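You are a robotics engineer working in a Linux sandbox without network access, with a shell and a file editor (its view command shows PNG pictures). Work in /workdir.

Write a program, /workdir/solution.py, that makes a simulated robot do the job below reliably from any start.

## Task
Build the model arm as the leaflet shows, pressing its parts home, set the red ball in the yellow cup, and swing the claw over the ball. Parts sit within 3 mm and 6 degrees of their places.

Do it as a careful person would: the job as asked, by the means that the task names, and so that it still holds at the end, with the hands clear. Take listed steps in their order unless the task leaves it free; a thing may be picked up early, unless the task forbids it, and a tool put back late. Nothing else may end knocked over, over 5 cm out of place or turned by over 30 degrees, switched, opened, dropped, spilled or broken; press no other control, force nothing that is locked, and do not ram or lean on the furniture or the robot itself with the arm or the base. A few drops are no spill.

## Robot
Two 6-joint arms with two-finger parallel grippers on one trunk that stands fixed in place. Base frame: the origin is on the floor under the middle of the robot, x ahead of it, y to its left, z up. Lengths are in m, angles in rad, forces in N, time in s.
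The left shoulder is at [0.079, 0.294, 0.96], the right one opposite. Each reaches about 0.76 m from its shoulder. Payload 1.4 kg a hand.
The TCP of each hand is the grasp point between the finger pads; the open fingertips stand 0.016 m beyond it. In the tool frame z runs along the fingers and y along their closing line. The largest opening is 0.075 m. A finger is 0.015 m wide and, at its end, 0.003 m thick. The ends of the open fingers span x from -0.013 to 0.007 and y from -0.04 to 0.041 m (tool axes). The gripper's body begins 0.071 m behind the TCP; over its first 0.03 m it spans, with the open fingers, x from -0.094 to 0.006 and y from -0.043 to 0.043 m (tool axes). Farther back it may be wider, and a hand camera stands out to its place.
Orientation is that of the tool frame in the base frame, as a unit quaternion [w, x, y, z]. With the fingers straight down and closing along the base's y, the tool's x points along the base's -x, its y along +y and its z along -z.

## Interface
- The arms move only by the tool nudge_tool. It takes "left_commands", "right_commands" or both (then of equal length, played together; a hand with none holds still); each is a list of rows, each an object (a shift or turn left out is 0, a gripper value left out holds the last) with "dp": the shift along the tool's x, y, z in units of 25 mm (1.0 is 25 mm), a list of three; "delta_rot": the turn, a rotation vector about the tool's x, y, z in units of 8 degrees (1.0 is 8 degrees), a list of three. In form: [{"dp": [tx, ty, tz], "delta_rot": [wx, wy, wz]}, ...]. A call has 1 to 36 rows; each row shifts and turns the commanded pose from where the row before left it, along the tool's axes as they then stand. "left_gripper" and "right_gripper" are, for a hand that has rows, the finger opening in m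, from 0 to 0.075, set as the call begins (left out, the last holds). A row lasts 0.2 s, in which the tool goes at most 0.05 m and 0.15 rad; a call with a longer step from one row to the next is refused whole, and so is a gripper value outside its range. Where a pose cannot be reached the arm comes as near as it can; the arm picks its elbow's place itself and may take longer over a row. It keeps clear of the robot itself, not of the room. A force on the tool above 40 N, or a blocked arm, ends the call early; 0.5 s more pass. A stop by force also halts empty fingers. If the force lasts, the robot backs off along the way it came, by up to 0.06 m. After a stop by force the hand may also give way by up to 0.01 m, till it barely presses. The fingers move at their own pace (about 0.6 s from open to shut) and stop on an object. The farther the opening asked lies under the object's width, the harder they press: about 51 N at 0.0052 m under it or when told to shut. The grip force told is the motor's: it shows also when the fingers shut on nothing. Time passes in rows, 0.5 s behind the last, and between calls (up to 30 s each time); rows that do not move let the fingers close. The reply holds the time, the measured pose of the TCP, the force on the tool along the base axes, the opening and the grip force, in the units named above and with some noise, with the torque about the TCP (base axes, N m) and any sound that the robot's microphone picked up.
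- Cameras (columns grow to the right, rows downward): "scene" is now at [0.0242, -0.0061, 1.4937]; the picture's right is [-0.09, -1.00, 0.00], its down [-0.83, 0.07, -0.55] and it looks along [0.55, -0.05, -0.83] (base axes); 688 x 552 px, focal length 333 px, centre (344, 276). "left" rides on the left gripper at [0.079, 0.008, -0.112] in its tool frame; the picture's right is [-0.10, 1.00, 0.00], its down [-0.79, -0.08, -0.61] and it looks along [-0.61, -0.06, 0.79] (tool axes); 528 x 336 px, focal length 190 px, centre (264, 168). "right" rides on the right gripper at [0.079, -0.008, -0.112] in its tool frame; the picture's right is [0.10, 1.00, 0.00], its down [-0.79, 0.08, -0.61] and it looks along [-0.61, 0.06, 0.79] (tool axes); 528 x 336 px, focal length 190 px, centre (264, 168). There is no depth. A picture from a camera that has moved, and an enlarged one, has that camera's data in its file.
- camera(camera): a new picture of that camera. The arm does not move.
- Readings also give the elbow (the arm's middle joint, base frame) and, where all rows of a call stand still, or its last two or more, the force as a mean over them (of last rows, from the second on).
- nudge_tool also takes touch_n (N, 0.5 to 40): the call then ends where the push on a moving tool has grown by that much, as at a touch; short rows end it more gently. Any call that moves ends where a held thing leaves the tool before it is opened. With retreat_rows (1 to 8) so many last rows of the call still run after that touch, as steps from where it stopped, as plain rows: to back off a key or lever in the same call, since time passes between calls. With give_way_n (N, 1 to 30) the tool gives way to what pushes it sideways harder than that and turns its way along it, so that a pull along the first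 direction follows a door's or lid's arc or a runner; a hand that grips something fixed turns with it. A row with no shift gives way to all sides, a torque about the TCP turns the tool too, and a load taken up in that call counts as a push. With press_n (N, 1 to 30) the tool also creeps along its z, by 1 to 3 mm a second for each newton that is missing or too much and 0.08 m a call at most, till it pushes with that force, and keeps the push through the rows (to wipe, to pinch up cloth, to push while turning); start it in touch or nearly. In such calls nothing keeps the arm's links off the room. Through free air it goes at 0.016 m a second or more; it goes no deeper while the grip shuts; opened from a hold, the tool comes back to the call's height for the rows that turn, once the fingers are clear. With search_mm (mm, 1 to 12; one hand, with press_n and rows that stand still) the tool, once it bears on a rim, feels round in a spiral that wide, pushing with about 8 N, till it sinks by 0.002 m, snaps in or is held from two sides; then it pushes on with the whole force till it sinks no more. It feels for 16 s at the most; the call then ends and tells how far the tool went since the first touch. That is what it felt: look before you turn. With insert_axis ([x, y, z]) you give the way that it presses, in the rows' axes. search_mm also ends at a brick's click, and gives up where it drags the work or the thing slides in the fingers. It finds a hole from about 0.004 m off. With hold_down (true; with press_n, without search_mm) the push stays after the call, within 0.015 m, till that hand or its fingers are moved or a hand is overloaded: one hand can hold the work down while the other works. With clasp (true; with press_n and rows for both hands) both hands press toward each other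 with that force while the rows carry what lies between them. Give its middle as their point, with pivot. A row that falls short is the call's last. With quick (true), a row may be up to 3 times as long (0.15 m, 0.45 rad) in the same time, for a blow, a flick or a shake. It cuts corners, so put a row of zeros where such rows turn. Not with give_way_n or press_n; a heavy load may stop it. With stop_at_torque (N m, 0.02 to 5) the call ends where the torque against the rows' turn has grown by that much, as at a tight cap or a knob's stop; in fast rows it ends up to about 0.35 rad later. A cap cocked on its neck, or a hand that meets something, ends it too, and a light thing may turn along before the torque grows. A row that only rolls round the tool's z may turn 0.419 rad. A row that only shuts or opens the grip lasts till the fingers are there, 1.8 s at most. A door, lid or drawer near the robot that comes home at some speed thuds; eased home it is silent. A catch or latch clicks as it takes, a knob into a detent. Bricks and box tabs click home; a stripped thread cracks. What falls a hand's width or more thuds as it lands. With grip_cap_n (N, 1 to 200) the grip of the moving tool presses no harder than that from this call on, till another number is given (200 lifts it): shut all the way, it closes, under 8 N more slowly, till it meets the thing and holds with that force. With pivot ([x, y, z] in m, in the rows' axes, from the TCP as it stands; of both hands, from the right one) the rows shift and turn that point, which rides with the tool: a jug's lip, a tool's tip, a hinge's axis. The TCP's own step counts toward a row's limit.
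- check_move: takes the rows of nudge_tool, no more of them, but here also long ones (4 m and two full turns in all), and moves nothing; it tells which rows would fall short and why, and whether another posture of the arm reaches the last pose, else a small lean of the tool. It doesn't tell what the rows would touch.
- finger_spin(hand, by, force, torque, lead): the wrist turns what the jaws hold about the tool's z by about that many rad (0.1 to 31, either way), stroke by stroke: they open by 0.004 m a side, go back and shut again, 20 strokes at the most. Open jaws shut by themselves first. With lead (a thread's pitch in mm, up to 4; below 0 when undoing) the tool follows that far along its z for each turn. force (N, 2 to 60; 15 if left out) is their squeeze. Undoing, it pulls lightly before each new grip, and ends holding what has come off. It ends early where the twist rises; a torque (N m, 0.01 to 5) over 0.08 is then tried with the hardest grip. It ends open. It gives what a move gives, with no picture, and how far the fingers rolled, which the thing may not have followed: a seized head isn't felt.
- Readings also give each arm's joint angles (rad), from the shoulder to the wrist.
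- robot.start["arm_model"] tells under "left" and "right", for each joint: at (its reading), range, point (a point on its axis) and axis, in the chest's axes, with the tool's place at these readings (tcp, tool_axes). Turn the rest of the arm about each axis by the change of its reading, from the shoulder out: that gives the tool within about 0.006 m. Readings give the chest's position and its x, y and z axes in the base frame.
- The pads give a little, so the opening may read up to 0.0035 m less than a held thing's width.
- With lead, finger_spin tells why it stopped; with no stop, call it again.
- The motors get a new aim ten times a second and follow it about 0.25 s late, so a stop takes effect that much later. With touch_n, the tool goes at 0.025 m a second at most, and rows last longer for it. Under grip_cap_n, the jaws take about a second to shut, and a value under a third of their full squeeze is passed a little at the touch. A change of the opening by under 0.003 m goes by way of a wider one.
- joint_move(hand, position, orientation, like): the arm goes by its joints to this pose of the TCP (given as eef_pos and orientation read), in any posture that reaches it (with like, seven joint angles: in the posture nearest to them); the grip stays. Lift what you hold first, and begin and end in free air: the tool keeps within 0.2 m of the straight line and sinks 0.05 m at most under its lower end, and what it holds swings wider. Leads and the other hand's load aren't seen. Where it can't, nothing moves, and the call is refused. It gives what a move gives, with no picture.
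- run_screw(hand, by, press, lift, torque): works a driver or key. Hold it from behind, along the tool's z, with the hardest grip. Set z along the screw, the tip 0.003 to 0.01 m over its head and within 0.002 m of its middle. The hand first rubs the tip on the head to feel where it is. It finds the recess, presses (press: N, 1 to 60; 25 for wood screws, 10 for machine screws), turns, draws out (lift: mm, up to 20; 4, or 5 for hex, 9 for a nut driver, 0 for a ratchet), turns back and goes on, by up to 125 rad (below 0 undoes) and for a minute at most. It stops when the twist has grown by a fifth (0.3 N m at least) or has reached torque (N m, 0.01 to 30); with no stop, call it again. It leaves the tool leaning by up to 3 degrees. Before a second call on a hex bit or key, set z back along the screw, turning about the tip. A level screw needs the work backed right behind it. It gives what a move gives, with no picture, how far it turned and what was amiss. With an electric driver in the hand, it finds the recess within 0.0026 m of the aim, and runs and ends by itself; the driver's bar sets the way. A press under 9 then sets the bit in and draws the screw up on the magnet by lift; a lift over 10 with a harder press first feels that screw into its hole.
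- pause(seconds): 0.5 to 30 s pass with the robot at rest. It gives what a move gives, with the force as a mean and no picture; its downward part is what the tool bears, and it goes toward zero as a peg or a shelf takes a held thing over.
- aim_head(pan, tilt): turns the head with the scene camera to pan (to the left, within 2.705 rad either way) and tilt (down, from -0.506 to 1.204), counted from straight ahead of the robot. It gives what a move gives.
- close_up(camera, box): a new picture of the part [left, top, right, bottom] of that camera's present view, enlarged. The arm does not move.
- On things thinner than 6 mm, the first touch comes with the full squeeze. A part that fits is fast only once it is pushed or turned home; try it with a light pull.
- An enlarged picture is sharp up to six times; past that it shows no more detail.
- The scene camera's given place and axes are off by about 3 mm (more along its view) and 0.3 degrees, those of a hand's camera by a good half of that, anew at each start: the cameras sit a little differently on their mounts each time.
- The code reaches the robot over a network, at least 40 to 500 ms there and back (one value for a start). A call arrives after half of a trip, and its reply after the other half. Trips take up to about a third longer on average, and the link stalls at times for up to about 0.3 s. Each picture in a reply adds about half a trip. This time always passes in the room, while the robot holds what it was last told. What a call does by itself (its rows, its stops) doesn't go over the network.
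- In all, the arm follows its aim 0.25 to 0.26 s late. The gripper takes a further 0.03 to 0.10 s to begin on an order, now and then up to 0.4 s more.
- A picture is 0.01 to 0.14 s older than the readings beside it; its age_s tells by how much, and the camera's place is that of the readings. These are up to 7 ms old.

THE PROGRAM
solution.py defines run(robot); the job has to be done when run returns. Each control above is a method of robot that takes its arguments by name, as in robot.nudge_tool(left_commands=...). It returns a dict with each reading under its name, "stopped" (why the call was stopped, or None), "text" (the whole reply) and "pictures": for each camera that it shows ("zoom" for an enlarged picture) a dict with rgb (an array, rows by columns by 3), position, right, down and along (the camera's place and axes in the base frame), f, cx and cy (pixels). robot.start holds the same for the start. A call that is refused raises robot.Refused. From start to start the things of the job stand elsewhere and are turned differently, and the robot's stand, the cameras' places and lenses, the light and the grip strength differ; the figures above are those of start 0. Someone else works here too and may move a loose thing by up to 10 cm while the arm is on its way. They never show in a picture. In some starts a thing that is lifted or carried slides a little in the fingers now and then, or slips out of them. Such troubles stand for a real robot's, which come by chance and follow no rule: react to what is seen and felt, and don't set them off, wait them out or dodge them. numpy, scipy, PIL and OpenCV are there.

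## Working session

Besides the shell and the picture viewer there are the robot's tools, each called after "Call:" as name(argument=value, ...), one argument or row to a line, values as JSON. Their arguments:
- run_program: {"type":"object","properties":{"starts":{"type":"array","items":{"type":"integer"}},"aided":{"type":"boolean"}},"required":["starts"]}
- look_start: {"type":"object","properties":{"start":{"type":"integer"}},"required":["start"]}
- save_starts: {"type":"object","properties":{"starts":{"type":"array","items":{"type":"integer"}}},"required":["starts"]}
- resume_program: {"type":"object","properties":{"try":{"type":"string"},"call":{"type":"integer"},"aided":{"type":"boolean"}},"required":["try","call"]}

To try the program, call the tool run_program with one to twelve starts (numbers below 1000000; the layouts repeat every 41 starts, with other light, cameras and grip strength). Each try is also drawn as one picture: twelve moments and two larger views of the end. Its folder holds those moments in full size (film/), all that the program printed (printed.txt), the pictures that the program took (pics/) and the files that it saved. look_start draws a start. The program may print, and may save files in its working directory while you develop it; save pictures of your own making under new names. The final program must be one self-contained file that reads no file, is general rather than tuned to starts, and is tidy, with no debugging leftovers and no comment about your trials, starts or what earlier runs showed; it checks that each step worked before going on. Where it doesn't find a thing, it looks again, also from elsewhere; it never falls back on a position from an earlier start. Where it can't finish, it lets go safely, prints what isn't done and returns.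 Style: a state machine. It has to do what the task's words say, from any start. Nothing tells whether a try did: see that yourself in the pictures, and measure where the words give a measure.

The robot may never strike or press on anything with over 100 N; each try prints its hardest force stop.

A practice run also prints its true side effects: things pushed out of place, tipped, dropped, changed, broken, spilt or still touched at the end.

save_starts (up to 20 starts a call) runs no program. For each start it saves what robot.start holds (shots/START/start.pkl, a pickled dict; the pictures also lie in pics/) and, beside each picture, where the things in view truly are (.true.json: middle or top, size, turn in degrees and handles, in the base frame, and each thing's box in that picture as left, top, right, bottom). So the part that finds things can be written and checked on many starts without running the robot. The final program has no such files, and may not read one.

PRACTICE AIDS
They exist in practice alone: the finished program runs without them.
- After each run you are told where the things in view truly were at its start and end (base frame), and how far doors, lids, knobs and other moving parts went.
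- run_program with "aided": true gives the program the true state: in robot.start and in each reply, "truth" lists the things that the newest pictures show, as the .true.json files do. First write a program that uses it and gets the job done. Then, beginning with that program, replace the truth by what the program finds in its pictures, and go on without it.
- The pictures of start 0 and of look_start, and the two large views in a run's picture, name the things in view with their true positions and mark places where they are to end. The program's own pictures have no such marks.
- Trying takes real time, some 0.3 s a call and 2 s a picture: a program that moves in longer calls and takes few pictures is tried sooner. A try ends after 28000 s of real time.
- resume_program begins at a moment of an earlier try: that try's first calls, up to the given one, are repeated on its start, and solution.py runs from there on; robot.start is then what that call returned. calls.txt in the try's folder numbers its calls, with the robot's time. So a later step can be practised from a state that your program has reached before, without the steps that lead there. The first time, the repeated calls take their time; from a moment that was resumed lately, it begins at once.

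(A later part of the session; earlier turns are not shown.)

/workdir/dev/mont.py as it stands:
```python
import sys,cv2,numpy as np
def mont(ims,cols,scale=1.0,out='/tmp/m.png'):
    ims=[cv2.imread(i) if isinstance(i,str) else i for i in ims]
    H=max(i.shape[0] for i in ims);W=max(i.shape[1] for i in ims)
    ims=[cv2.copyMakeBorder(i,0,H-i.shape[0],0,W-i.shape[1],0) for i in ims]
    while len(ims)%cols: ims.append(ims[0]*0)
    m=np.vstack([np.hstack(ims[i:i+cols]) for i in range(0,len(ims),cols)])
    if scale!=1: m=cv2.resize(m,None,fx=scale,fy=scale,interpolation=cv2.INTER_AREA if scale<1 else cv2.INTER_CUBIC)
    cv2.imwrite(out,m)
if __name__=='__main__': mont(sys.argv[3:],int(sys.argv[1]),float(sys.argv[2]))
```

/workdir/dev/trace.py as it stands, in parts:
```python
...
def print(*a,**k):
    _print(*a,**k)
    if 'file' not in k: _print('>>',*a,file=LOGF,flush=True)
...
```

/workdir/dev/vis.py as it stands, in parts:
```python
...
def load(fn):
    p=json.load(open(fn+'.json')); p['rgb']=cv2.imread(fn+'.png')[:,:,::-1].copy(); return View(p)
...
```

```bash
cd /workdir && cat src/h_survey.py; cat dev/trace.py; cat dev/brief.sh; cat mk.sh
```

```text
# ---------------------------------------------------------------------------------------------
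# Finding things on the desk
# ---------------------------------------------------------------------------------------------

PLAINER = {"ball": 0.2, "cup": 0.12, "board": 0.15, "leaflet": 0.12}
PLATES = {"board": (np.array([0.195, 0.1]), 0.0), "base": (np.array([0.15, 0.08]), 16 * MM)}


def tiles(view, region, floor):
    """Boxes of a view whose enlargements together show a region (x0, x1, y0, y1) of the desk."""
    corners = np.array(list(itertools.product(region[:2], region[2:], (floor, floor + 0.06))))
    low, high = np.clip([view.project(corners).min(0) - 8, view.project(corners).max(0) + 8], 0, view.size)
    size = view.size / np.clip(norm(corners.mean(0) - view.eye) / view.f / (0.55 * MM), 1, 6)
    counts = np.maximum(np.ceil((high - low - 8) / (size - 2)).astype(int), 1)
    low = np.minimum(low, view.size - size)
    return [np.r_[corner, corner + size] for corner in itertools.product(*map(np.linspace, low, high - size, counts))]


def level_view(views, floor, region, pixel=0.5 * MM):
    """Pictures from one eye, redrawn as one that looks straight down on a region."""
    eye = views[0].eye
    size = (int((region[3] - region[2]) / pixel), int((region[1] - region[0]) / pixel))
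    level = View({"rgb": np.zeros((*size[::-1], 3)), "position": eye, "right": -EY, "down": -EX, "along": -EZ,
                  "f": (eye[2] - floor) / pixel,
                  "cx": (region[3] - eye[1]) / pixel, "cy": (region[1] - eye[0]) / pixel})
    for view in views:
        lenses = [np.array([[v.f, 0, v.centre[0]], [0, v.f, v.centre[1]], [0, 0, 1]]) for v in (level, view)]
        warp = lenses[0] @ level.T[:3, :3].T @ view.T[:3, :3] @ np.linalg.inv(lenses[1])
        covered = cv2.warpPerspective(np.ones(view.rgb.shape[:2], np.uint8), warp, size, flags=cv2.INTER_NEAREST) > 0
        level.rgb[covered] = cv2.warpPerspective(view.rgb, warp, size, flags=cv2.INTER_CUBIC,
                                                 borderMode=cv2.BORDER_REPLICATE)[covered]
    return level


def template(kind, rest, eye):
    """Edge samples of a resting shape that show from about the direction of eye."""
    bearing = int(np.rint(np.arctan2(eye[1], eye[0]) / (20 * DEG))) % 18
    slope = int(np.rint(np.arctan2(norm(eye[:2]), eye[2]) / (20 * DEG)))
    key = (rest.tobytes(), bearing, slope)
    if key not in kind.outlines:
        turn = rot(EZ * bearing * 20 * DEG) @ rot(EY * slope * 20 * DEG)
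        view = View({"rgb": np.zeros((1, 1, 3)), "position": 0.9 * turn[:, 2], "right": turn[:, 1],
                     "down": turn[:, 0], "along": -turn[:, 2], "f": 1500, "cx": 0, "cy": 0})
        outline = Outline(view, [Body("", kind.shape, rest)], most=300, clip=False)
        total = np.cumsum(np.minimum(outline.weight, 0.5) - 0.22)
        some = np.searchsorted(total, (np.arange(90) + 0.5) / 90 * total[-1])
        kind.outlines[key] = (outline.points[some], outline.out[some], polarity_of(outline)[some])
    return kind.outlines[key]


def mirrored(body):
    """The body turned by half a turn where it lies."""
    return body.at(twist(np.r_[0, 0, 0, np.pi * EZ], body.middle) @ body.T)


class Finder:
    """Looks for things of the kit in a level view of a region."""

    SHRINK = 3

    def __init__(self, views, world, region, blinds=()):
        self.world, self.region, self.blinds, self.tried = world, np.array(region), list(blinds), {}
        self.view = level_view(views, world.floor, self.region + (-0.05, 0.1, -0.08, 0.06))
        self.maps = EdgeMaps(self.view, self.SHRINK)
        some = np.mgrid[:self.view.size[0]:9, :self.view.size[1]:9].reshape(2, -1).T
        seen = self.view.rgb[some[:, 1], some[:, 0]]
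        bare = seen.any(1) & (self.view.cast(world.bodies() + self.blinds, some)[1] == DESK_COLOUR).all(1)
        self.gain = log_colour(np.median(seen[bare], axis=0)) - log_colour(DESK_COLOUR)

    def places(self, kind, rest):
        """Likely poses of a shape that rests in one way on the desk, with their scores."""
        view, shape, floor = self.view, kind.shape, self.world.floor
        pool = int(shape.radius / 0.06) + 1
        cell = pool * self.SHRINK * (view.eye[2] - floor) / view.f
        yaws = 1 if len(kind.turns) > 1 and rest[2, 2] ** 2 > 0.9 else int(2.2 * shape.radius / cell)
        turns = [rot(EZ * 2 * np.pi * i / yaws) for i in range(yaws)]
        if kind is KINDS["leaflet"]:
            turns = [turn for turn in turns if turn[0, 1] > 0.75]
        heights = apply(rest, shape.edges[:, :3])[:, 2] if len(shape.edges) else np.array([0.9, 1.1]) * shape.ball
        level = heights.mean()
        radius = int(np.clip(0.7 * (view.eye[2] - floor) / heights.std(), 10, 60))
        windows, stride, found = self.maps.windows(pool, radius), 2 * radius * cell, []
        for x, y in itertools.product(*(np.linspace(low, high, 2 * int((high - low) / stride) + 3)[1::2]
                                        for low, high in self.region.reshape(2, 2))):
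            foot, scores = np.array([x, y, floor]), []
            for turn in turns:
                points, out, polarity = template(kind, rest, (view.eye - foot) @ turn)
                points = points @ turn.T + foot
                pixels = view.project(points)
                normals = view.project(points + 1e-4 * out @ turn.T) - pixels
                scores.append(self.maps.scores(windows, pool, pixels, normals, polarity))
            best = np.max(scores, axis=0)
            for row, column in zip(*np.nonzero((best == cv2.dilate(best, np.ones((7, 7)))) & (best > 0.15))):
                pixel = view.project(foot + level * EZ) + (np.array([column, row]) - radius) * self.SHRINK * pool
                turn = turns[np.argmax([score[row, column] for score in scores])]
                found.append((best[row, column], pose(view.on_plane(pixel, floor + level) - level * EZ, turn) @ rest))
        return found

    def raised(self, body):
        """The body moved along the line of sight onto the board or the base, if it is seen on one."""
        sight = self.view.eye - body.middle
        for other, (half, top) in ((other, PLATES[other.name]) for other in self.world.bodies()
                                   if other.name in PLATES and body.name not in PLATES):
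            lift = sight * (other.T[2, 3] + top - self.world.floor) / sight[2]
            if (np.abs(apply(inverse(other.T), body.middle + lift)[:2]) < half).all():
                return body.at(shifted(body.T, lift))
        return body

    def settle(self, body, others, rise=0.3):
        """Fit a body to the picture, letting it lean if that matches clearly better. Gives its score too."""
        big = body.shape.radius > 0.15
        reaches = (24, 16, 12, 9, 6, 4, 3) if body.shape.radius > 0.1 else (14, 9, 6, 4, 3)
        fit = Fit([self.view], [body], others, body.middle, spread((6, 6, rise), (0.1, 0.1, 6)), reaches)
        if 0.15 < fit.match < 0.8 and not big and len(KINDS[body.name].turns) == 1:
            leaning = Fit([self.view], [body], others, body.middle, spread((6, 6, 3), (8, 8, 8)),
                          (14, 12, 9, 6, 4, 3), fit.step)
            fit = leaning if leaning.match > fit.match + 0.1 else fit
        body = body.at(fit.motion @ body.T)
        return fit.match * likeness(self.view, body, others, self.gain) ** 0.5 + PLAINER.get(body.name, 0), body

    def credit(self, body):
        """Less is believed of a find in front of the leaflet's drawings, or where a closer look showed none."""
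        leaflets = [other for other in self.world.loose if other.name == "leaflet"]
        drawn = (self.view.cast(leaflets, self.view.project(skin(body)))[2] >= 0).mean()
        refuted = any(norm(body.middle - place) < 15 * MM for place in self.world.refuted)
        return (1 - 0.25 * drawn ** 2) * (0.72 if refuted else 1)

    def search(self, name, rests, wanted=6, rise=0.3):
        """The body of a kind that matches best among those not yet known, with its score."""
        kind, known = KINDS[name], self.world.bodies() + self.blinds
        blocks = [other for other in known if other.name not in PLATES]
        scene = Scene(blocks)
        for rest in rests:
            if (name, rest.tobytes()) not in self.tried:
                self.tried[name, rest.tobytes()] = self.places(kind, rest)
        places = sorted(itertools.chain(*(self.tried[name, rest.tobytes()] for rest in rests)), key=lambda p: -p[0])
        middles = np.array([apply(T, kind.shape.middle) for _, T in places]).reshape(-1, 3)
        hiding = self.view.cast(blocks + self.world.clutter, self.view.project(middles))[0]
        shows = hiding > np.linalg.norm(middles - self.view.eye, axis=1) - 0.02
        rough = []
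        for score, T in itertools.islice(itertools.compress(places, shows), 60 * wanted):
            body = self.raised(Body(name, kind.shape, T))
            near = [other for _, other, there in rough if norm(there.middle - body.middle) < 25 * MM]
            if len(near) < 10 and all(np.abs((T - other) * (0.03, 0.03, 0.03, 1)).max() > 7 * MM for other in near):
                free = name in PLATES or scene.leaves_room(body, 5 * MM)
                score *= (likeness(self.view, body, known, self.gain) ** 0.5 * self.credit(body)) if free else 0
                rough.append((score, T, body))
                if sum(entry[0] > 0.08 for entry in rough) > 4 * wanted:
                    break
        starts = [body for score, _, body in sorted(rough, key=lambda entry: -entry[0])[:wanted] if score > 0]
        if name == "jaw":
            starts = [Body(name, kind.shape, other.T @ seat) for other in known if other.name == "board"
                      for seat in STAND_SEATS] + starts
        best = (0.0, None)
        for body in starts:
            ways = [body, mirrored(body)] if name in ("base", "board", "controller") else [body]
            for score, found in (self.settle(way, known, rise) for way in ways):
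                score *= self.credit(found)
                if score > best[0] and (name in PLATES or scene.leaves_room(found, 3 * MM)):
                    best = (score, found)
            if best[0] > 0.66:
                break
        return best

    def find(self, name, usual):
        """A body of a kind: clearly in its usual way of resting, or else in any, with growing effort."""
        rests = KINDS[name].rests
        least = self.world.least_score
        for wanted, enough in ((6, 0.55),) if usual else ((14, 0.56), (70, least), (70, least)):
            score, body = self.search(name, rests[:1] if usual else rests, wanted)
            if score >= enough and name not in ("orange", "blue", "green"):
                return body
            if score >= enough:
                evidence, body = self.named(body)
                if evidence > 0.4 or score > 0.58:
                    return body
                self.world.refuted.append(body.middle)
            elif enough == least:
                break
        return None

    def named(self, body):
        """A motor is told from the others, and its ends apart, by the colour of its hub."""
        known = self.world.bodies() + self.blinds
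        taken = [other.name for other in known] + [load.name for load in self.world.carried]
        names = [name for name in (("orange",) if body.name == "orange" else ("blue", "green")) if name not in taken]
        ways = [self.settle(Body(name, KINDS[name].shape, T), known)[1]
                for name in names for T in (body.T, mirrored(body).T)]
        return max(((hub_evidence(self.view, way, known), way) for way in ways), key=lambda pair: pair[0])

    def find_model(self):
        """Place the base with all that is on it, and read how the turntable stands."""
        world = self.world
        fixed = [body for body in world.model.values() if body not in world.tower()] if world.model else []
        fit = fixed and Fit([self.view], fixed, world.loose + world.tower(), fixed[0].middle,
                            spread((5, 5, 0.1), (0.05, 0.05, 3)), (14, 9, 6, 4, 3))
        if fit and fit.matches[0] > 0.55:
            world.move_model(fit.motion)
        else:
            model, world.model = world.model, {}
            score, base = self.search("base", KINDS["base"].rests, rise=0.3 if model else 10)
            world.model = model
            if score < 0.35:
                raise Trouble("the base is not to be seen")
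            if model:
                world.move_model(base.T @ inverse(model["base"].T))
            else:
                world.floor = base.T[2, 3]
                world.model = {"base": base,
                               "turntable": Body("turntable", KINDS["turntable"].shape, base.T @ TURNTABLE_AXIS)}
        tower, axis = world.tower(), world.model["turntable"].T[:3, 3]
        others = [body for body in world.bodies() if body not in tower]
        best, now = None, world.swing()
        for angle in [0] + sorted(np.arange(-45, 56, 10) - now / DEG, key=abs):
            fit = Fit([self.view], tower, others, axis, spread(0.05, (0.02, 0.02, 20)), (14, 9, 6, 4, 3, 3),
                      np.r_[0, 0, 0, EZ * angle * DEG])
            best = fit if best is None or fit.match > best.match else best
            if best.match > 0.8:
                break
        world.turn_tower(best.motion)

    def find_clutter(self):
        """Large dark things that are not of the kit, as blocks to keep clear of."""
        view, world, step = self.view, self.world, 6
        small = cv2.blur(view.rgb, (step, step))[::step, ::step]
        light = (log_colour(small) - log_colour(DESK_COLOUR) - self.gain).max(2)
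        dark = cv2.morphologyEx(((light < -0.6) & small.any(2)).astype(np.uint8), cv2.MORPH_OPEN, np.ones((4, 4)))
        rows, columns = np.nonzero(dark)
        known = view.cast(world.bodies(), np.c_[columns, rows] * float(step))[2] >= 0
        dark[rows[known], columns[known]] = 0
        dark = cv2.morphologyEx(cv2.morphologyEx(dark, cv2.MORPH_OPEN, np.ones((4, 4))), cv2.MORPH_CLOSE, np.ones((5, 5)))
        parts = Scene([body for body in world.loose if KINDS[body.name].holds])
        world.clutter = []
        for contour in cv2.findContours(dark, cv2.RETR_EXTERNAL, cv2.CHAIN_APPROX_SIMPLE)[0]:
            if cv2.contourArea(contour) > 200:
                outline = cv2.approxPolyDP(cv2.convexHull(contour), 1, True)[:, 0] * step
                foot, shape = view.on_plane(outline, world.floor), Shape()
                shape.hull(np.r_[foot, foot + 0.035 * EZ] / MM, "black")
                block = Body("clutter", shape.done(), np.eye(4))
                if parts.clearance(block) > -5 * MM:
                    world.clutter.append(block)

    def sighting(self, body):
        """A known body as it shows now: as it was if it is hidden, and None if it is gone."""
        others = self.world.bodies(body)
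        if colours(self.view, body, others)[2] < 0.6 or not self.view.inside(self.view.project(body.middle), 40):
            return body
        score, found = self.settle(body, others)
        return found if score > 0.38 else None

    def find_missing(self, ways=(True, False)):
        for usual in ways:
            for name in self.world.missing():
                found = self.find(name if name in self.world.missing() else "blue", usual)
                self.world.loose += [found] if found else []

    def find_strays(self):
        """The parts that only sit on the model and do not show there. Those found elsewhere are loose again."""
        world, unseen = self.world, []
        for step in reversed(STEPS):
            if step.name in world.model and not step.snaps and not self.sighting(world.model[step.name]):
                found = self.find(step.kind, False)
                if found:
                    del world.model[step.name]
                    world.loose.append(found)
                else:
                    unseen.append(step.name)
        return unseen

    def survey(self):
        """Check all that is known against the picture, and search for what is missing."""
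        world = self.world
        world.clutter = []
        self.find_model()
        for body in list(world.loose):
            found = self.sighting(body)
            if found:
                body.T = found.T
            elif body.name != "leaflet":
                world.loose.remove(body)
        for usual in (True, False):
            self.find_missing([usual])
            self.find_clutter()
        world.unseen = self.find_strays()
import pickle,time as _t,sys,traceback
np.set_printoptions(precision=1,suppress=True,linewidth=220)
REC=[]; PICS=[]; NO=[0]; LOGF=open('log.txt','w'); JOB=[None]; NOW=[0.]
def log(*a): print(*a,file=LOGF,flush=True)
def g6(s): return '[%s | %s]'%(' '.join('%.1f'%x for x in s[:3]/MM),' '.join('%.1f'%x for x in s[3:]/DEG))
def heard(r): return [l for l in r['text'].split('\n') if not l.startswith(('left','right','time','chest','head'))and l.strip()]
_fit=Fit.__init__
def _f(self,views,bodies,others,centre,prior,*a,**k):
    _fit(self,views,bodies,others,centre,prior,*a,**k)
    if hasattr(views[0],'no'):
        who=sys._getframe(1); who=who.f_back if who.f_code.co_name in('locate','fitted','<genexpr>') else who
        log('     fit#%d/%d'%(views[0].no,len(REC)),who.f_code.co_name,bodies[0].name if len(bodies)==1 else len(bodies),g6(self.step),'m%.2f n%d'%(self.match,self.count))
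        REC.append((views[0].no,views[0].T.copy(),[(b.name,self.motion@b.T) for b in bodies],[(b.name,b.T.copy()) for b in others],self.step))
Fit.__init__=_f
_pic=Arm.picture
def _p(self,box):
    v=_pic(self,box); v.no=NO[0]; NO[0]+=1; PICS.append((v.no,self.hand,self.read.copy(),self.aim.copy(),self.mount,v.f,v.centre,self.opening,self.reply['time'])); cv2.imwrite('v%03d.jpg'%v.no,v.rgb[:,:,::-1],[1,95]); return v
Arm.picture=_p
_send=Arm.send; CALLS=[0]
def _s(self,aims,opening=None,**o):
    want=getattr(self,'want',None); self.want=None
    r=_send(self,aims,opening,**o); NOW[0]=self.reply['time']; f=sys._getframe(1); names=[]
    while f and len(names)<3 and f.f_code.co_name not in('_w','run'):
        if f.f_code.co_name not in('follow','_fo','play','_pr','_le'): names.append(f.f_code.co_name)
        f=f.f_back
    log('   %.0f %s %s n%d'%(NOW[0],self.hand[0],'<'.join(names),len(aims)),'at',(self.T[:3,3]*1000).round(1),'miss '+g6(gap(self.T,self.chain.forward(want))) if want is not None else '','w%.1f'%(self.opening*1000),'F',self.reply[self.hand+'_force'],heard(self.reply) or '')
    return r
Arm.send=_s
_follow=Arm.follow
def _fo(self,path,*a,**k):
    self.want=np.array(path[-1]); return _follow(self,path,*a,**k)
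Arm.follow=_fo
_press=Arm.press
def _pr(self,goal,point,force):
    _press(self,goal,point,force)
    if self.load: log('      press %.0f N'%force,'part-point',((self.held.T[:3,3]-point)*1000).round(1))
Arm.press=_pr
_lean=Arm.lean
def _le(self,q,point,force):
    _lean(self,q,point,force)
    if self.load: log('      lean %.1f N'%force,'part-point',((self.held.T[:3,3]-point)*1000).round(1))
Arm.lean=_le
_seat=Hand.find_seat
def _se(self,step):
    s=_seat(self,step); log('    seat: part is off',g6(gap(s,self.held.T)),'swing %.1f'%(self.world.swing()/DEG),'grip',g6(gap(self.grasp.T,inverse(self.grip)))); return s
Hand.find_seat=_se
def desc(h):
    T=h.T; return '%s(%.0f,%.0f,%.0f)t%.0f/g%.0f%s c%.1f'%(h.arm.hand[0].upper(),*(h.part[:2,3]*1000),(h.part[2,3]-h.arm.world.floor)*1000,np.degrees(np.arccos(-T[2,2])),h.gape*1000,'L' if norm(gap(h.T,h.part@h.grasp.T)[3:])>.02 else '',h.cost)
def snapshot(j):
    w=j.world; return dict(floor=w.floor,loose=[(b.name,b.T) for b in w.loose],model={n:(b.name,b.T) for n,b in w.model.items()},clutter=[b.shape.solids[0]['corners'] for b in w.clutter],
      hands=[dict(load=h.load and h.load.name,grasp=h.grasp and (h.grasp.T,h.grasp.width,h.grasp.fits),**{k:getattr(h,k) for k in('error','doubt','sag','band','aim','read','mount','grip','first_grip','parked','gape','load_match')}) for h in j.hands])
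SNAPS=[]
def wrap(name):
    f=getattr(Job,name)
    def _w(self):
        JOB[0]=self; t0=_t.process_time(); r=self.route
        if name=='choose': SNAPS.append((CALLS[0],pickle.dumps(snapshot(self)))); dump()
        else: log('== %.0f call %d'%(NOW[0],CALLS[0]),name.upper(),self.part.name if self.part and name in('pick','stage','hand_over','mount') else '',' '.join(map(desc,r.holds))+' route %.1f'%r.cost if r and name in('pick','stage','hand_over','mount','swing') else '')
        try: return f(self)
        except Exception as e: log('!! %s: %s'%(type(e).__name__,e)); raise
        finally:
            if _t.process_time()-t0>8: log('  (%s cpu %.0fs)'%(name,_t.process_time()-t0))
            if name in('survey','search','verify'): log('  world',' '.join('%s(%.0f,%.0f,%.0f)'%(b.name[:4],*(b.middle-self.world.floor*EZ)*1000) for b in self.world.loose),'missing',self.world.missing(),'swing %.1f'%(self.world.swing()/DEG) if self.world.model else '')
    setattr(Job,name,_w)
for _n in State:
    if _n is not State.DONE: wrap(_n.name.lower())
def dump(): pickle.dump((REC,PICS,SNAPS),open('rec.pkl','wb'))
_print=print
def print(*a,**k):
    _print(*a,**k)
    if 'file' not in k: _print('>>',*a,file=LOGF,flush=True)
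CAP=520
class Capped(BaseException): pass
class Counting:
    def __init__(s,r): s.r=r; s.start=r.start; s.Refused=r.Refused
    def __getattr__(s,n):
        def call(**k):
            CALLS[0]+=1
            if CALLS[0]>CAP: raise Capped()
            return getattr(s.r,n)(**k)
        return call
def run(robot):
    try: Job(Counting(robot)).run()
    except Capped: print('capped at',CAP)
    except Exception: log(traceback.format_exc()); raise
    finally: dump(); print('calls %d, time %.0f, cpu %.0f'%(CALLS[0],NOW[0],_t.process_time()))
#!/bin/sh
# brief.sh run from-pattern to-pattern
sed -n "/${2:-==}/,/${3:-zzz}/p" runs/$1/log.txt | awk '/fit#/{split($1,a,"[#/]"); no=a[2]; next} /seat: /{if(p)print p; p=""; s="#" no " " $0; sub(/ +seat: part is off/," off",s); next} /<line_up| line_up</{lu++; next} / (lean|press)</{if(s){print s, "lu" lu; lu=0; s=""}; h=($0~/snap/)?"SNAP":""; next} /(press|lean) [0-9.]+ N/{x=$0; sub(/.*part-point/,"",x); gsub(/ +/," ",x); p=p " " substr($1,1,1) $2 x h; next} /go<fit_part|let_go<fit/{if(p)print p; p=""; if(s)print "    after" s; s=""; next} /^(==|!!|>>|  world|  \()/{if(p)print p; p=""; print}' | cut -c1-${W:-260}
#!/bin/sh
# mk.sh [dev files...] : concatenate sources (and dev files) into solution.py
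cd /workdir; python3 - "$@" <<'P'
import sys,glob
open('solution.py','w').write('\n\n'.join(open(f).read().rstrip('\n')+'\n' for f in sorted(glob.glob('src/[a-z]_*.py'))+sys.argv[1:]))
P
python3 -m py_compile solution.py
```

```bash
cd /workdir && ls runs | tail -12; W=200 dev/brief.sh 020_start4 | tail -90
```

```text
017_start3
018_start1
018_start4
018_start8
018_start9
019_start1
020_start1
020_start10
020_start4
020_start5
020_start8
020_start9
>> Trouble: the right camera does not show things where they were seen.
== 257 call 126 RECOVER  
== 262 call 128 SURVEY  
  world leaf(724,18,131) boar(540,131,33) ball(561,-464,26) boom(475,202,27) stru(607,86,47) oran(540,192,26) gree(471,36,20) weig(473,-39,10) weig(401,86,5) jaw(573,-26,17) jaw(638,57,17) cont(547,98
== 270 call 139 PICK controller R(547,98,6)t40/g66L c2.5 route 4.6
!! Trouble: the right camera does not show things where they were seen
>> Trouble: the right camera does not show things where they were seen.
== 297 call 146 RECOVER  
== 302 call 148 SURVEY  
  (survey cpu 65s)
  world leaf(724,18,131) boar(548,129,33) ball(561,-464,26) weig(401,86,5) cont(554,71,20) boom(482,175,27) stru(614,58,47) oran(550,163,26) gree(477,9,20) weig(478,-65,10) jaw(580,-53,17) missing ['j
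== 310 call 159 SEARCH  
  (search cpu 45s)
  world leaf(724,18,131) boar(548,129,33) ball(561,-464,26) weig(401,86,5) cont(554,71,20) boom(482,175,27) stru(614,58,47) oran(550,163,26) gree(477,9,20) weig(478,-65,10) jaw(580,-53,17) jaw(452,6,1
== 349 call 165 PICK controller R(554,71,5)t40/g66L c2.7 route 5.8
!! Trouble: the right camera does not show things where they were seen
>> Trouble: the right camera does not show things where they were seen.
== 403 call 174 RECOVER  
== 408 call 176 SURVEY  
  world leaf(724,18,131) boar(548,129,33) ball(561,-464,26) weig(401,86,5) cont(554,71,20) boom(482,175,27) stru(614,58,47) oran(550,163,26) gree(478,9,20) weig(478,-65,10) jaw(580,-54,17) jaw(450,9,1
== 415 call 187 PICK controller R(554,71,5)t32/g66L c3.9 route 5.6
== 454 call 201 MOUNT controller R(506,-363,16)t31/g66 c0.0 route 0.0
#49 off [1.3 0.1 13.8 | 0.3 -0.3 -0.1] swing 55.3 grip [-0.5 1.5 4.7 | -0.9 1.8 -0.6] lu2
 l0.0 [-0.9 -0.3 9.3] l1.5 [-1. -0.3 9.1] l3.0 [-0.9 -0.2 8.8] l4.5 [-1.9 -0.6 0.9]SNAP
== 478 call 215 INSPECT  
>> The controller is in place.
== 478 call 216 PICK orange L(550,163,5)t30/g75 c0.1 route 6.0
== 505 call 228 STAGE orange L(545,0,5)t30/g70 c0.6 route 4.5
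 p1 [-0.4 1.1 0.6]
== 526 call 240 PICK orange R(545,1,5)t30/g45 c0.1 route 0.9
== 563 call 256 MOUNT orange R(507,-289,28)t32/g45 c0.1 route 0.1
#64 off [1.4 0.7 15.1 | 0.8 0.2 -0.4] swing 54.7 grip [-5.1 0.4 2.4 | -0.1 3.6 -0.8] lu11
 l0.0 [-1.3 0. 5.4] p2 [-0.8 0.1 -0.7]SNAP
== 595 call 277 INSPECT  
>> The orange motor is in place.
== 595 call 278 PICK strut L(616,50,5)t40/g40L c1.7 route 6.9
== 626 call 292 STAGE strut L(529,-25,5)t39/g40 c0.1 route 3.6
 p1 [-0.1 2.4 -0.3]
== 644 call 303 PICK strut R(528,-23,5)t20/g38 c0.1 route 0.5
== 677 call 318 MOUNT strut R(507,-289,60)t22/g38 c0.1 route 0.1
#79 off [1.0 0.2 13.0 | 0.0 -0.6 0.2] swing 54.4 grip [3.1 0.9 4.1 | -0.1 1.7 0.4] lu2
 l0.0 [-0.7 -0.1 4.6] p2 [-0.3 0.7 -1.3]SNAP
== 696 call 330 INSPECT  
>> The strut is in place.
!! Trouble: there is no way to bring the boom to its place
>> Trouble: there is no way to bring the boom to its place.
== 696 call 331 RECOVER  
== 708 call 333 SURVEY  
  (survey cpu 8s)
  world leaf(724,18,131) boar(549,130,33) ball(561,-464,26) weig(401,86,5) boom(483,175,27) gree(479,9,20) weig(480,-65,10) jaw(582,-53,17) jaw(452,9,17) missing [] swing 55.2
!! Trouble: there is no way to bring the boom to its place
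>> Trouble: there is no way to bring the boom to its place.
== 712 call 344 RECOVER  
== 712 call 344 SURVEY  
  world leaf(724,18,131) boar(549,130,33) ball(561,-464,26) weig(401,86,5) boom(483,175,27) gree(479,9,20) weig(480,-65,10) jaw(582,-53,17) jaw(452,9,17) missing [] swing 55.2
!! Trouble: there is no way to bring the boom to its place
>> Trouble: there is no way to bring the boom to its place.
== 712 call 353 RECOVER  
== 712 call 353 SURVEY  
  world leaf(724,18,131) boar(549,130,33) ball(561,-464,26) weig(401,86,5) boom(483,175,27) gree(479,9,20) weig(480,-65,10) jaw(582,-53,17) jaw(452,9,16) missing [] swing 55.2
!! Trouble: there is no way to bring the boom to its place
>> Trouble: there is no way to bring the boom to its place.
== 712 call 362 RECOVER  
== 712 call 362 SURVEY  
  world leaf(724,18,131) boar(549,130,33) ball(561,-464,26) weig(401,86,5) boom(483,175,27) gree(479,9,20) weig(480,-65,10) jaw(582,-53,17) jaw(452,9,16) missing [] swing 55.3
!! Trouble: there is no way to bring the boom to its place
>> Trouble: there is no way to bring the boom to its place.
== 712 call 371 RECOVER  
== 712 call 371 SURVEY  
  world leaf(724,18,131) boar(549,130,33) ball(561,-464,26) weig(401,86,5) boom(483,175,28) gree(479,9,20) weig(480,-65,10) jaw(582,-53,17) jaw(452,9,16) missing [] swing 55.3
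!! Trouble: there is no way to bring the boom to its place
>> Trouble: there is no way to bring the boom to its place.
== 712 call 380 RECOVER  
== 712 call 380 SURVEY  
  world leaf(724,18,131) boar(549,130,33) ball(561,-464,26) weig(401,86,5) boom(483,175,28) gree(479,9,20) weig(480,-65,10) jaw(581,-53,17) jaw(452,9,15) missing [] swing 55.3
!! Trouble: there is no way to bring the boom to its place
>> Trouble: there is no way to bring the boom to its place.
== 712 call 389 RECOVER  
== 712 call 389 SURVEY  
  world leaf(724,18,131) boar(549,130,33) ball(561,-464,26) weig(401,86,5) boom(482,175,28) gree(479,9,20) weig(480,-65,10) jaw(581,-53,17) jaw(453,9,15) missing [] swing 55.3
!! Trouble: there is no way to bring the boom to its place
>> Trouble: there is no way to bring the boom to its place.
== 712 call 398 RECOVER  
== 712 call 398 SURVEY  
  world leaf(724,18,131) boar(549,130,33) ball(561,-464,26) weig(401,86,5) boom(482,175,28) gree(479,9,20) weig(480,-65,10) jaw(581,-53,17) jaw(453,9,15) missing [] swing 55.2
!! Trouble: there is no way to bring the boom to its place
>> Trouble: there is no way to bring the boom to its place.
== 712 call 407 GIVE_UP  
>> Not done: boom, lower counterweight, upper counterweight, green motor, left jaw, right jaw, ball, swinging the claw.
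>> calls 407, time 712, cpu 366
```

```bash
cd /workdir && W=220 dev/brief.sh 020_start4 | head -24; ls runs/020_start4 | grep -v '^v' | head -20; ls runs/020_start4/film
```

```text
== 0 call 0 BEGIN  
== 0 call 3 SURVEY  
  (survey cpu 58s)
  world leaf(724,18,131) boar(539,134,33) ball(561,-464,26) cup(544,107,15) cont(575,283,20) boom(475,205,27) stru(606,89,47) oran(540,195,26) gree(471,39,20) blue(602,216,20) weig(472,-36,10) weig(401,86,5) jaw(573,-22,
== 0 call 12 PICK cup L(544,107,5)t38/g58 c0.5 route 2.2
== 57 call 23 MOUNT cup L(509,-128,16)t38/g58 c0.3 route 0.3
#6 off [1.0 -1.0 13.4 | -1.2 -0.8 0.0] swing 56.0 grip [0.4 -1.9 1.2 | -0.3 -0.8 0.0] lu4
 l0.0 [-0.4 0.1 7.1] l1.5 [-1.1 0.9 3.1] p2 [-0.4 -0. 0.6]SNAP
== 81 call 38 INSPECT  
>> The cup is in place.
== 81 call 39 PICK blue L(602,216,5)t30/g45 c0.1 route 5.0
== 108 call 53 STAGE blue L(545,25,5)t30/g45 c0.1 route 4.1
 p1 [0.4 0.6 0. ]
== 128 call 65 PICK blue R(546,26,5)t30/g45 c0.1 route 1.0
== 164 call 81 MOUNT blue R(558,-216,16)t31/g45 c0.2 route 0.2
#21 off [2.5 0.0 14.5 | -0.1 -0.7 -0.3] swing 51.6 grip [2.8 -1.2 1.8 | 0.4 -1.2 -0.2] lu3
 l0.0 [ 0. -1.3 8.4] l1.5 [ 0. -1.1 8.1] l3.0 [-0.7 -1.4 1.4] p2 [-0. -1.3 0.7]SNAP
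== 188 call 96 INSPECT  
>> The blue motor is in place.
== 188 call 97 PICK controller L(575,283,5)t30/g66 c0.0 route 10.7
== 214 call 108 STAGE controller L(545,100,5)t33/g58L c2.6 route 10.1
 p1 [2.3 1.3 6. ]
== 238 call 120 PICK controller R(547,102,6)t45/g66L c2.2 route 4.7
!! Trouble: the right camera does not show things where they were seen
calls.txt
film
film.png
log.txt
pics
printed.txt
rec.pkl
solution.py
00_0s.png
01_68s.png
02_96s.png
03_138s.png
04_198s.png
05_254s.png
06_349s.png
07_440s.png
08_610s.png
09_762s.png
10_794s.png
11_828s.png
```

```bash
cd /workdir && cat dev/t_plan.py; cat dev/truthworld.py; cat dev/show.py; ls dev
```

```text
exec(open('dev/vis.py').read())
class R: pass
def desc(h):
    T=h.T; return '%s(%.0f,%.0f,%.0f)t%.0f/g%.0f%s c%.1f'%(h.arm.hand[0].upper(),*(h.part[:2,3]*1000),(h.part[2,3]-w.floor)*1000,np.degrees(np.arccos(-T[2,2])),h.gape*1000,'L' if norm(gap(h.T,h.part@h.grasp.T)[3:])>.02 else '',h.cost)
LIM=float(os.environ.get('LIM',7))
for s in map(int,sys.argv[1:]):
    r=R(); r.start=pickle.load(open('shots/%d/start.pkl'%s,'rb')); w=world(s); arms=[Arm(r,h) for h in('left','right')]
    print('== start',s); T0=time.time()
    while w.to_do():
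        st=w.to_do()[0]; t0=time.time(); out=st.name[:8]; c=0; part=None
        for it in range(10):
            if not [b for b in w.loose+w.carried if b.name==st.kind]: out+=' missing'; c=99; break
            part,route=next_route(w,arms,{}); c=max(c,route.cost)
            if route.state is None: out+=' NONE'; break
            h=route.holds[-1]; out+=' %s%s %s'%(route.state.name[:4],'' if not part or part.name==st.kind else ':'+part.name,' '.join(map(desc,route.holds)))
            if route.state==State.SWING: w.model=w.imagined(swing=route.angle).model; out+=' to %.0f'%(route.angle/DEG); continue
            for a in arms: a.load=None
            if route.state==State.MOUNT: break
            if route.state==State.STAGE: part.T=h.part; w.loose.append(part); w.carried=[]
            else: h.arm.grip=inverse(h.grasp.T); h.arm.grasp=h.grasp; h.arm.load=part; w.carried=[part]; w.loose=[b for b in w.loose if b is not part]
        if c>LIM: print('%.1f'%c,out,'%.0fs'%(time.time()-t0),flush=True)
        for a in arms: a.load=None
        w.carried=[]; w.loose=[b for b in w.loose if b is not part]; w.model[st.name]=Body(st.kind,KINDS[st.kind].shape,w.seat(st))
    print('total %.0fs'%(time.time()-T0))
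TN={'arm base':'base','arm controller':'controller','arm leaflet':'leaflet','arm parts board':'board','ball cup':'cup','blue-hub motor':'blue','boom':'boom','claw jaw':'jaw','counterweight':'weight','green-hub motor':'green','orange-hub motor':'orange','red ball':'ball','slanted strut':'strut','turntable':'turntable'}
def bbox_mid(shape):
    k=shape.skin; return ((k[:,:3]-k[:,3:]).min(0)+(k[:,:3]+k[:,3:]).max(0))/2
def truth_bodies(things):
    out=[];seen=set()
    for t in things:
        n=TN.get(t['name'])
        if not n or (n,tuple(t['centre'])) in seen or n=='turntable': continue
        seen.add((n,tuple(t['centre']))); sh=KINDS[n].shape; R=rot(EZ*t['yaw']*DEG); c=np.array(t['centre'])
        if n=='jaw' and t['tilt']>30: R=R@rot(EY*t['tilt']*DEG)
        T=pose(c-R@bbox_mid(sh),R)
        if n=='ball': T=pose(c-EZ*.026)
        if n=='leaflet': T=pose((c[0]-.193/2,c[1],.74),R)
        if n not in('jaw','leaflet'): T[2,3]=.74 if T[2,3]<.7425 else .745
        out.append(Body(n,sh,T))
        if n=='base': out.append(Body('turntable',KINDS['turntable'].shape,T@TURNTABLE_AXIS@flat_pose(0,0,0,55*DEG)))
    return out
exec(open('dev/vis.py').read())
SH={k:v.shape for k,v in KINDS.items()}
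def rec(run):
    r=pickle.load(open('runs/%s/rec.pkl'%run,'rb')); return r
def view_of(run,R,no,T=None):
    p=[p for p in R[1] if p[0]==no][0]; im=cv2.imread('runs/%s/v%03d.jpg'%(run,no))[:,:,::-1].copy()
    v=View(dict(rgb=im,position=(0,0,0),right=EX,down=EY,along=EZ,f=p[5],cx=p[6][0]+.5,cy=p[6][1]+.5)); v.T=T; v.pic=p; return v
def bodies_of(l): return [Body(n,SH[n],T) for n,T in l if n in SH]
def blinds_of(v): return gripper(v.T@inverse(v.pic[4]),v.pic[7],FINGER)[:3]
def show(run,R,no,k=None,s=2,edges=True):
    rs=[r for r in R[0] if r[0]==no] if k is None else [R[0][k]]
    r=rs[-1]; v=view_of(run,R,r[0],r[1]); b=bodies_of(r[2]+r[3])
    im=draw(v,b,blinds_of(v),s=s) if edges else cv2.resize(v.rgb[:,:,::-1],None,fx=s,fy=s,interpolation=cv2.INTER_CUBIC)
    cv2.putText(im,str(r[0]),(5,25),0,.8,(0,255,255),2); return im
if __name__=='__main__':
    run=sys.argv[1]; R=rec(run); s=float(os.environ.get('S',1.5)); ims=[]
    for a in sys.argv[2:]:
        e=not a.endswith('r'); a=a.rstrip('r'); ims.append(show(run,R,None,int(a[1:]),s,e) if a[0]=='/' else show(run,R,int(a),None,s,e))
    n=int(os.environ.get('C',2))
    while len(ims)%n: ims.append(ims[0]*0)
    cv2.imwrite('/tmp/m.png',np.vstack([np.hstack(ims[i:i+n]) for i in range(0,len(ims),n)]))
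an1.py
ba.py
ba2.py
ba3.py
ba4.py
brief.sh
cad.json
cad.py
e10.py
e11.py
e12.py
e13.py
e17.py
e19.py
ed.py
kin0.py
lib0.py
meas.py
mont.py
show.py
t_plan.py
t_survey.py
t_why.py
trace.py
truthworld.py
vis.py
world1.pkl
world10.pkl
world14.pkl
world15.pkl
world16.pkl
world2.pkl
world3.pkl
world4.pkl
world5.pkl
world6.pkl
world8.pkl
world9.pkl
```

View /workdir/runs/020_start4/film.png

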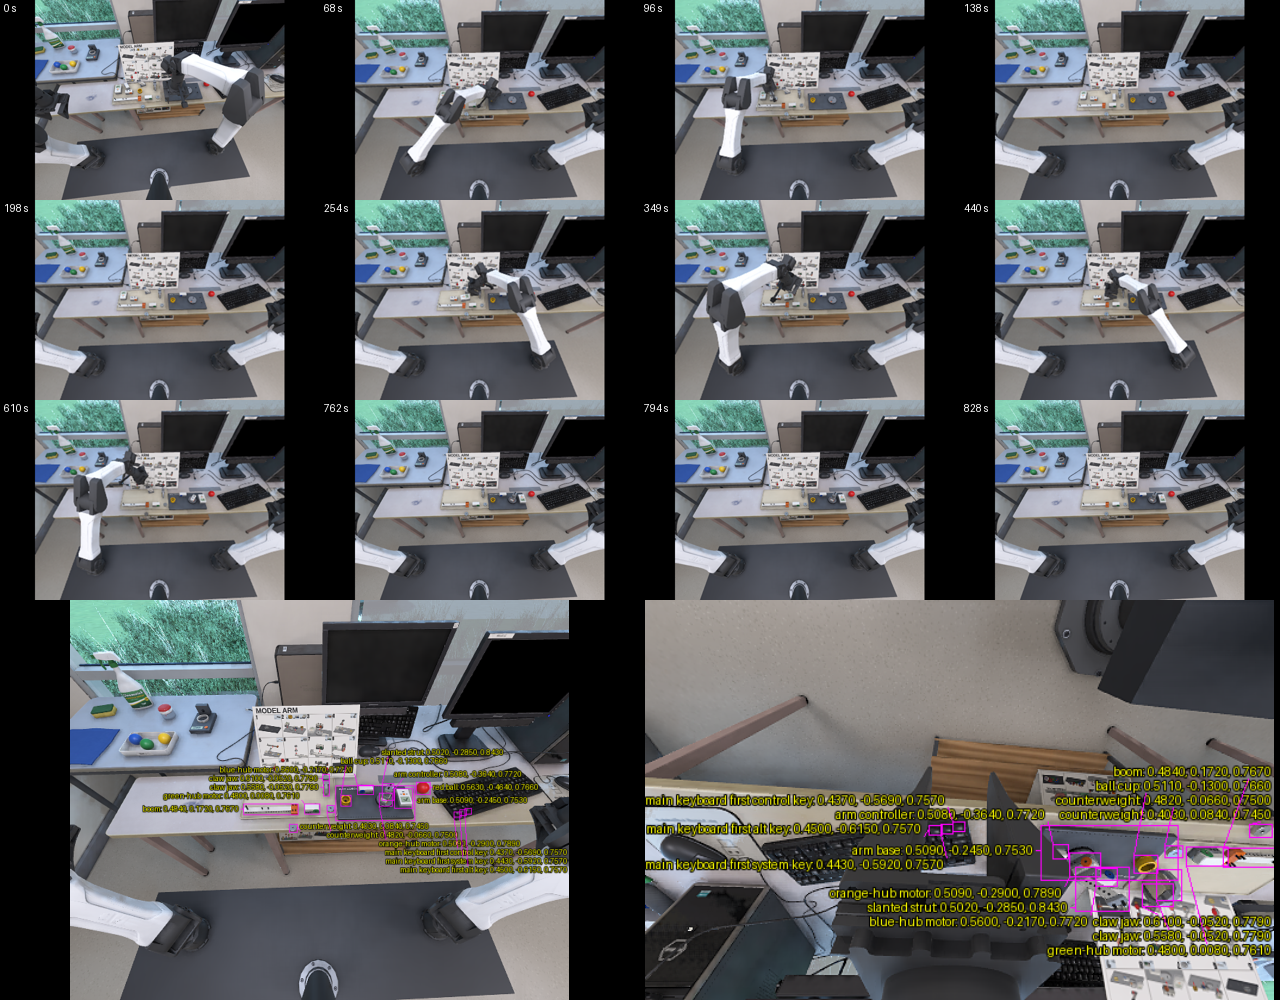

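```bash
cd /workdir && cat dev/vis.py; sed -n '/call 108 STAGE/,/call 128 SURVEY/p' runs/020_start4/log.txt | cut -c1-200
```

```text
import sys,json,pickle,glob,os,time
for f in sorted(glob.glob('/workdir/src/[a-y]_*.py')): exec(compile(open(f).read(),f,'exec'))
sys.path.insert(0,'/workdir/dev')
from mont import mont
np.set_printoptions(precision=2,suppress=True,linewidth=200)
def load(fn):
    p=json.load(open(fn+'.json')); p['rgb']=cv2.imread(fn+'.png')[:,:,::-1].copy(); return View(p)
def draw(v,bodies,others=(),s=2,crop=None,im=None):
    o=Outline(v,bodies,others,most=4000)
    im=cv2.resize(v.rgb[:,:,::-1],None,fx=s,fy=s,interpolation=cv2.INTER_CUBIC if s>=1 else cv2.INTER_AREA)
    for p,sg in zip(o.pixels,o.signed): cv2.circle(im,tuple(np.round(((p+.5)*s-.5)*16).astype(int)),14,(0,255,0) if sg else (255,0,255),-1,cv2.LINE_AA,4)
    if crop and len(o):
        a=np.maximum((o.pixels.min(0)-crop)*s,0).astype(int); b=((o.pixels.max(0)+crop)*s).astype(int); im=im[a[1]:b[1],a[0]:b[0]]
    return im
def sil(v,bodies,im,s=1):
    W,H=v.size; g=np.stack(np.meshgrid(np.arange(W),np.arange(H)),-1).reshape(-1,2).astype(float)
    o=v.cast(bodies,g)[2].reshape(H,W)
    for i in range(len(bodies)):
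        for c in cv2.findContours((o==i).astype(np.uint8),cv2.RETR_LIST,1)[0]: cv2.polylines(im,[((c+.5)*s).astype(np.int32)],True,(0,255,255),1)
    return im
def mosaic(run):
    vs=[load(f[:-4]) for f in sorted(glob.glob(run+'/pics/*zoom.png'))[:8]]
    c=np.max([v.centre for v in vs],0); off=[np.rint(c-v.centre).astype(int) for v in vs]
    size=np.max(off,0)+vs[0].size; im=np.zeros((size[1],size[0],3),np.uint8)
    for v,o in zip(vs,off): im[o[1]:o[1]+v.size[1],o[0]:o[0]+v.size[0]]=v.rgb
    v=vs[0]; v.rgb=im; v.centre=c; v.size=size; return v
def truth(run):
    seen={}
    for tr in pickle.load(open(run+'/truth.pkl','rb')):
        for t in tr:
            if 'key' not in t['name']: seen[(t['name'],tuple(t['centre']))]=t
    return list(seen.values())
def rd(r,h):
    from scipy.spatial.transform import Rotation
    w,x,y,z=r[h+'_orientation']; return pose(r[h+'_eef_pos'],Rotation.from_quat([x,y,z,w]).as_matrix())
RUNS=[1,2,3,4,5,6,8,9,10,14,15,16]
def tiles_of(run): return [load(f[:-4]) for f in sorted(glob.glob(run+'/pics/*zoom.png'))[:8]]
def world(s):
    w=World(); w.floor,l,m,c=pickle.load(open('/workdir/dev/world%d.pkl'%s,'rb')); w.loose=[Body(n,KINDS[n].shape,T) for n,T in l]; w.model={n:Body(n,KINDS[n].shape,T) for n,T in m.items()}
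    for k in c: sh=Shape(); sh.hull(k/MM,'black'); w.clutter.append(Body('clutter',sh.done(),np.eye(4)))
    return w
== 214 call 108 STAGE controller L(545,100,5)t33/g58L c2.6 route 10.1
   223 l travel<hover<lay_down n19 at [535.3 103.3 802.6] miss [5.6 -2.0 7.7 | -0.8 -1.5 -1.1] w47.8 F [1.4, -0.6, -1.1] 
     fit#27/78 find_load controller [1.6 0.2 0.1 | -0.1 -0.3 0.3] m0.89 n261
     fit#27/79 find_self 14 [-2.3 -6.8 0.5 | -0.1 0.2 -0.2] m0.60 n678
     fit#27/80 find_self 14 [-2.3 -6.8 0.5 | -0.2 0.2 -0.2] m0.61 n681
   226 l go<lay_down<stage n8 at [533.  103.4 768.3] miss [7.8 -2.1 7.0 | -0.5 -1.5 -0.1] w47.8 F [-2.4, -0.2, -1.3] 
   227 l trim<lay_down<stage n3 at [543.1  99.6 777.7] miss [-2.4 1.1 -2.4 | 0.1 0.4 -0.1] w47.8 F [2.6, -0.3, -0.9] 
   229 l trim<lay_down<stage n3 at [533.9 103.2 769.3] miss [6.7 -2.7 6.1 | -0.4 -1.3 -0.0] w47.8 F [-3.8, 1.1, -1.9] 
     fit#28/81 find_load controller [1.6 0.3 0.2 | -0.1 -0.2 0.5] m0.86 n247
     fit#28/82 find_self 14 [-0.6 -1.2 -0.0 | 0.2 0.1 0.1] m0.56 n709
     fit#28/83 find_self 14 [-0.6 -1.2 -0.0 | 0.2 0.1 0.1] m0.56 n709
   232 l go<lay_down<stage n5 at [541.1 101.4 769. ] miss [-0.2 -0.1 -0.7 | -0.1 -0.1 -0.2] w47.8 F [0.1, 0.0, -0.3] 
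   233 l press<lay_down<stage n2 at [541.3 102.2 769. ]  w47.8 F [0.1, 0.6, 4.3] 
      press 1 N part-point [2.3 1.3 6. ]
   234 l relax<let_go<lay_down n2 at [541.6 101.5 768.8]  w47.8 F [-1.9, 1.4, -0.1] 
   235 l let_go<lay_down<stage n1 at [541.6 101.4 769. ]  w57.7 F [-1.2, 1.1, -0.4] 
   238 l go<lay_down<stage n8 at [539.7 112.5 820.9] miss [-5.3 3.6 -6.7 | 0.6 1.5 0.2] w57.7 F [1.0, 0.4, -0.3] 
     fit#29/84 find_self 15 [0.7 0.4 -0.1 | -0.2 0.0 -0.0] m0.52 n1146
     fit#29/85 find_self 15 [0.7 0.4 -0.2 | -0.2 0.0 -0.0] m0.51 n1141
     fit#29/86 find_part controller [1.1 0.8 0.6 | -0.2 0.5 7.7] m0.90 n315
     fit#29/87 find_part controller [1.3 0.9 0.6 | -0.1 0.1 8.3] m0.90 n315
== 238 call 120 PICK controller R(547,102,6)t45/g66L c2.2 route 4.7
   246 l travel<park<hand_for n23 at [183.3 602.5 978.7] miss [-0.7 0.2 -3.3 | -0.6 0.6 -0.2] w57.7 F [-2.5, -3.1, -1.5] 
   254 r travel<pick<pick n23 at [537.4  33.3 855.8] miss [3.7 -2.7 -0.5 | -0.2 -0.7 -0.4] w66.2 F [-0.2, 0.3, 0.6] 
     fit#30/88 find_self 15 [-1.0 -0.8 0.7 | -0.1 0.3 -0.1] m0.70 n1036
     fit#30/89 find_part controller [0.2 -0.9 -0.1 | 0.3 0.2 0.3] m0.80 n328
     fit#30/90 find_part controller [0.2 -1.3 0.1 | 0.3 0.3 0.3] m0.80 n328
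   257 r go<pick<pick n8 at [546.6  61.2 789.3] miss [0.2 1.6 0.0 | 0.2 -0.3 0.1] w66.2 F [-2.0, -0.6, 0.3] 
     fit#31/91 find_self 15 [-1.6 0.1 1.0 | -0.1 0.2 0.1] m0.24 n735
     fit#31/92 find_self 15 [-2.4 1.6 0.1 | 0.1 0.5 0.0] m0.25 n734
!! Trouble: the right camera does not show things where they were seen
>> Trouble: the right camera does not show things where they were seen.
== 257 call 126 RECOVER  
   260 r relax<withdraw<recover n4 at [546.9  61.1 789.5]  w66.2 F [1.3, 0.8, -0.3] 
   262 r go<withdraw<recover n9 at [542.5  41.3 826.7] miss [1.6 -1.3 3.9 | 0.1 -0.4 -0.1] w66.2 F [-1.2, 0.2, -0.5] 
== 262 call 128 SURVEY  
```

```bash
cd /workdir && ls shots/4 shots/4/pics; python3 - <<'P'
import json,glob
for f in sorted(glob.glob('shots/4/pics/*scene*.true.json')):
    d=json.load(open(f))
    for t in (d if isinstance(d,list) else d.get('things',d)):
        if 'key' not in t['name']: print(t['name'],t.get('centre'),t.get('size'),t.get('yaw'),t.get('tilt'))
P
ls runs/020_start4/pics | head -40; cat runs/020_start4/printed.txt | tail -30 | cut -c1-300
```

```text
shots/4:
pics
start.pkl

shots/4/pics:
000_left.json
000_left.png
000_left.true.json
000_right.json
000_right.png
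000_right.true.json
000_scene.json
000_scene.png
000_scene.true.json
arm base [0.509, -0.244, 0.753] [0.3, 0.16, 0.026] 89.0 0
counterweight [0.403, 0.084, 0.745] [0.03, 0.029, 0.011] 144.0 0
claw jaw [0.602, -0.022, 0.779] [0.024, 0.046, 0.067] -90.0 2
counterweight [0.474, -0.037, 0.75] [0.03, 0.029, 0.011] -90.0 0
claw jaw [0.55, -0.022, 0.779] [0.024, 0.046, 0.067] 90.0 2
red ball [0.563, -0.464, 0.766] [0.052, 0.052, 0.052] -112.0 27
arm controller [0.575, 0.28, 0.761] [0.048, 0.076, 0.032] -90.0 0
blue-hub motor [0.602, 0.213, 0.761] [0.06, 0.028, 0.032] 26.0 0
ball cup [0.545, 0.105, 0.755] [0.04, 0.04, 0.02] -90.0 0
orange-hub motor [0.54, 0.192, 0.766] [0.06, 0.028, 0.042] -90.0 0
slanted strut [0.607, 0.087, 0.787] [0.065, 0.024, 0.085] 105.0 0
boom [0.476, 0.202, 0.767] [0.214, 0.044, 0.044] -90.0 0
green-hub motor [0.472, 0.037, 0.761] [0.06, 0.028, 0.032] -90.0 0
turntable [0.509, -0.289, 0.766] None None None
arm parts board [0.54, 0.13, 0.774] [0.39, 0.2, 0.068] -90.0 0
000_left.json
000_left.png
000_right.json
000_right.png
000_scene.json
000_scene.png
004_scene.json
004_scene.png
005_zoom.json
005_zoom.png
006_zoom.json
006_zoom.png
007_zoom.json
007_zoom.png
008_zoom.json
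008_zoom.png
009_zoom.json
009_zoom.png
010_zoom.json
010_zoom.png
011_zoom.json
011_zoom.png
012_zoom.json
012_zoom.png
015_zoom.json
015_zoom.png
017_zoom.json
017_zoom.png
022_zoom.json
022_zoom.png
026_zoom.json
026_zoom.png
029_zoom.json
029_zoom.png
031_zoom.json
031_zoom.png
037_zoom.json
037_zoom.png
046_zoom.json
046_zoom.png
The cup is in place.
The blue motor is in place.
Trouble: the right camera does not show things where they were seen.
Trouble: the right camera does not show things where they were seen.
Trouble: the right camera does not show things where they were seen.
The controller is in place.
The orange motor is in place.
The strut is in place.
Trouble: there is no way to bring the boom to its place.
Trouble: there is no way to bring the boom to its place.
Trouble: there is no way to bring the boom to its place.
Trouble: there is no way to bring the boom to its place.
Trouble: there is no way to bring the boom to its place.
Trouble: there is no way to bring the boom to its place.
Trouble: there is no way to bring the boom to its place.
Trouble: there is no way to bring the boom to its place.
Trouble: there is no way to bring the boom to its place.
Not done: boom, lower counterweight, upper counterweight, green motor, left jaw, right jaw, ball, swinging the claw.
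calls 407, time 712, cpu 366
```

```bash
cd /workdir && C=2 S=1.2 python3 dev/show.py 020_start4 30 31 32 33 31r 33r
```

```text
(no output)
```

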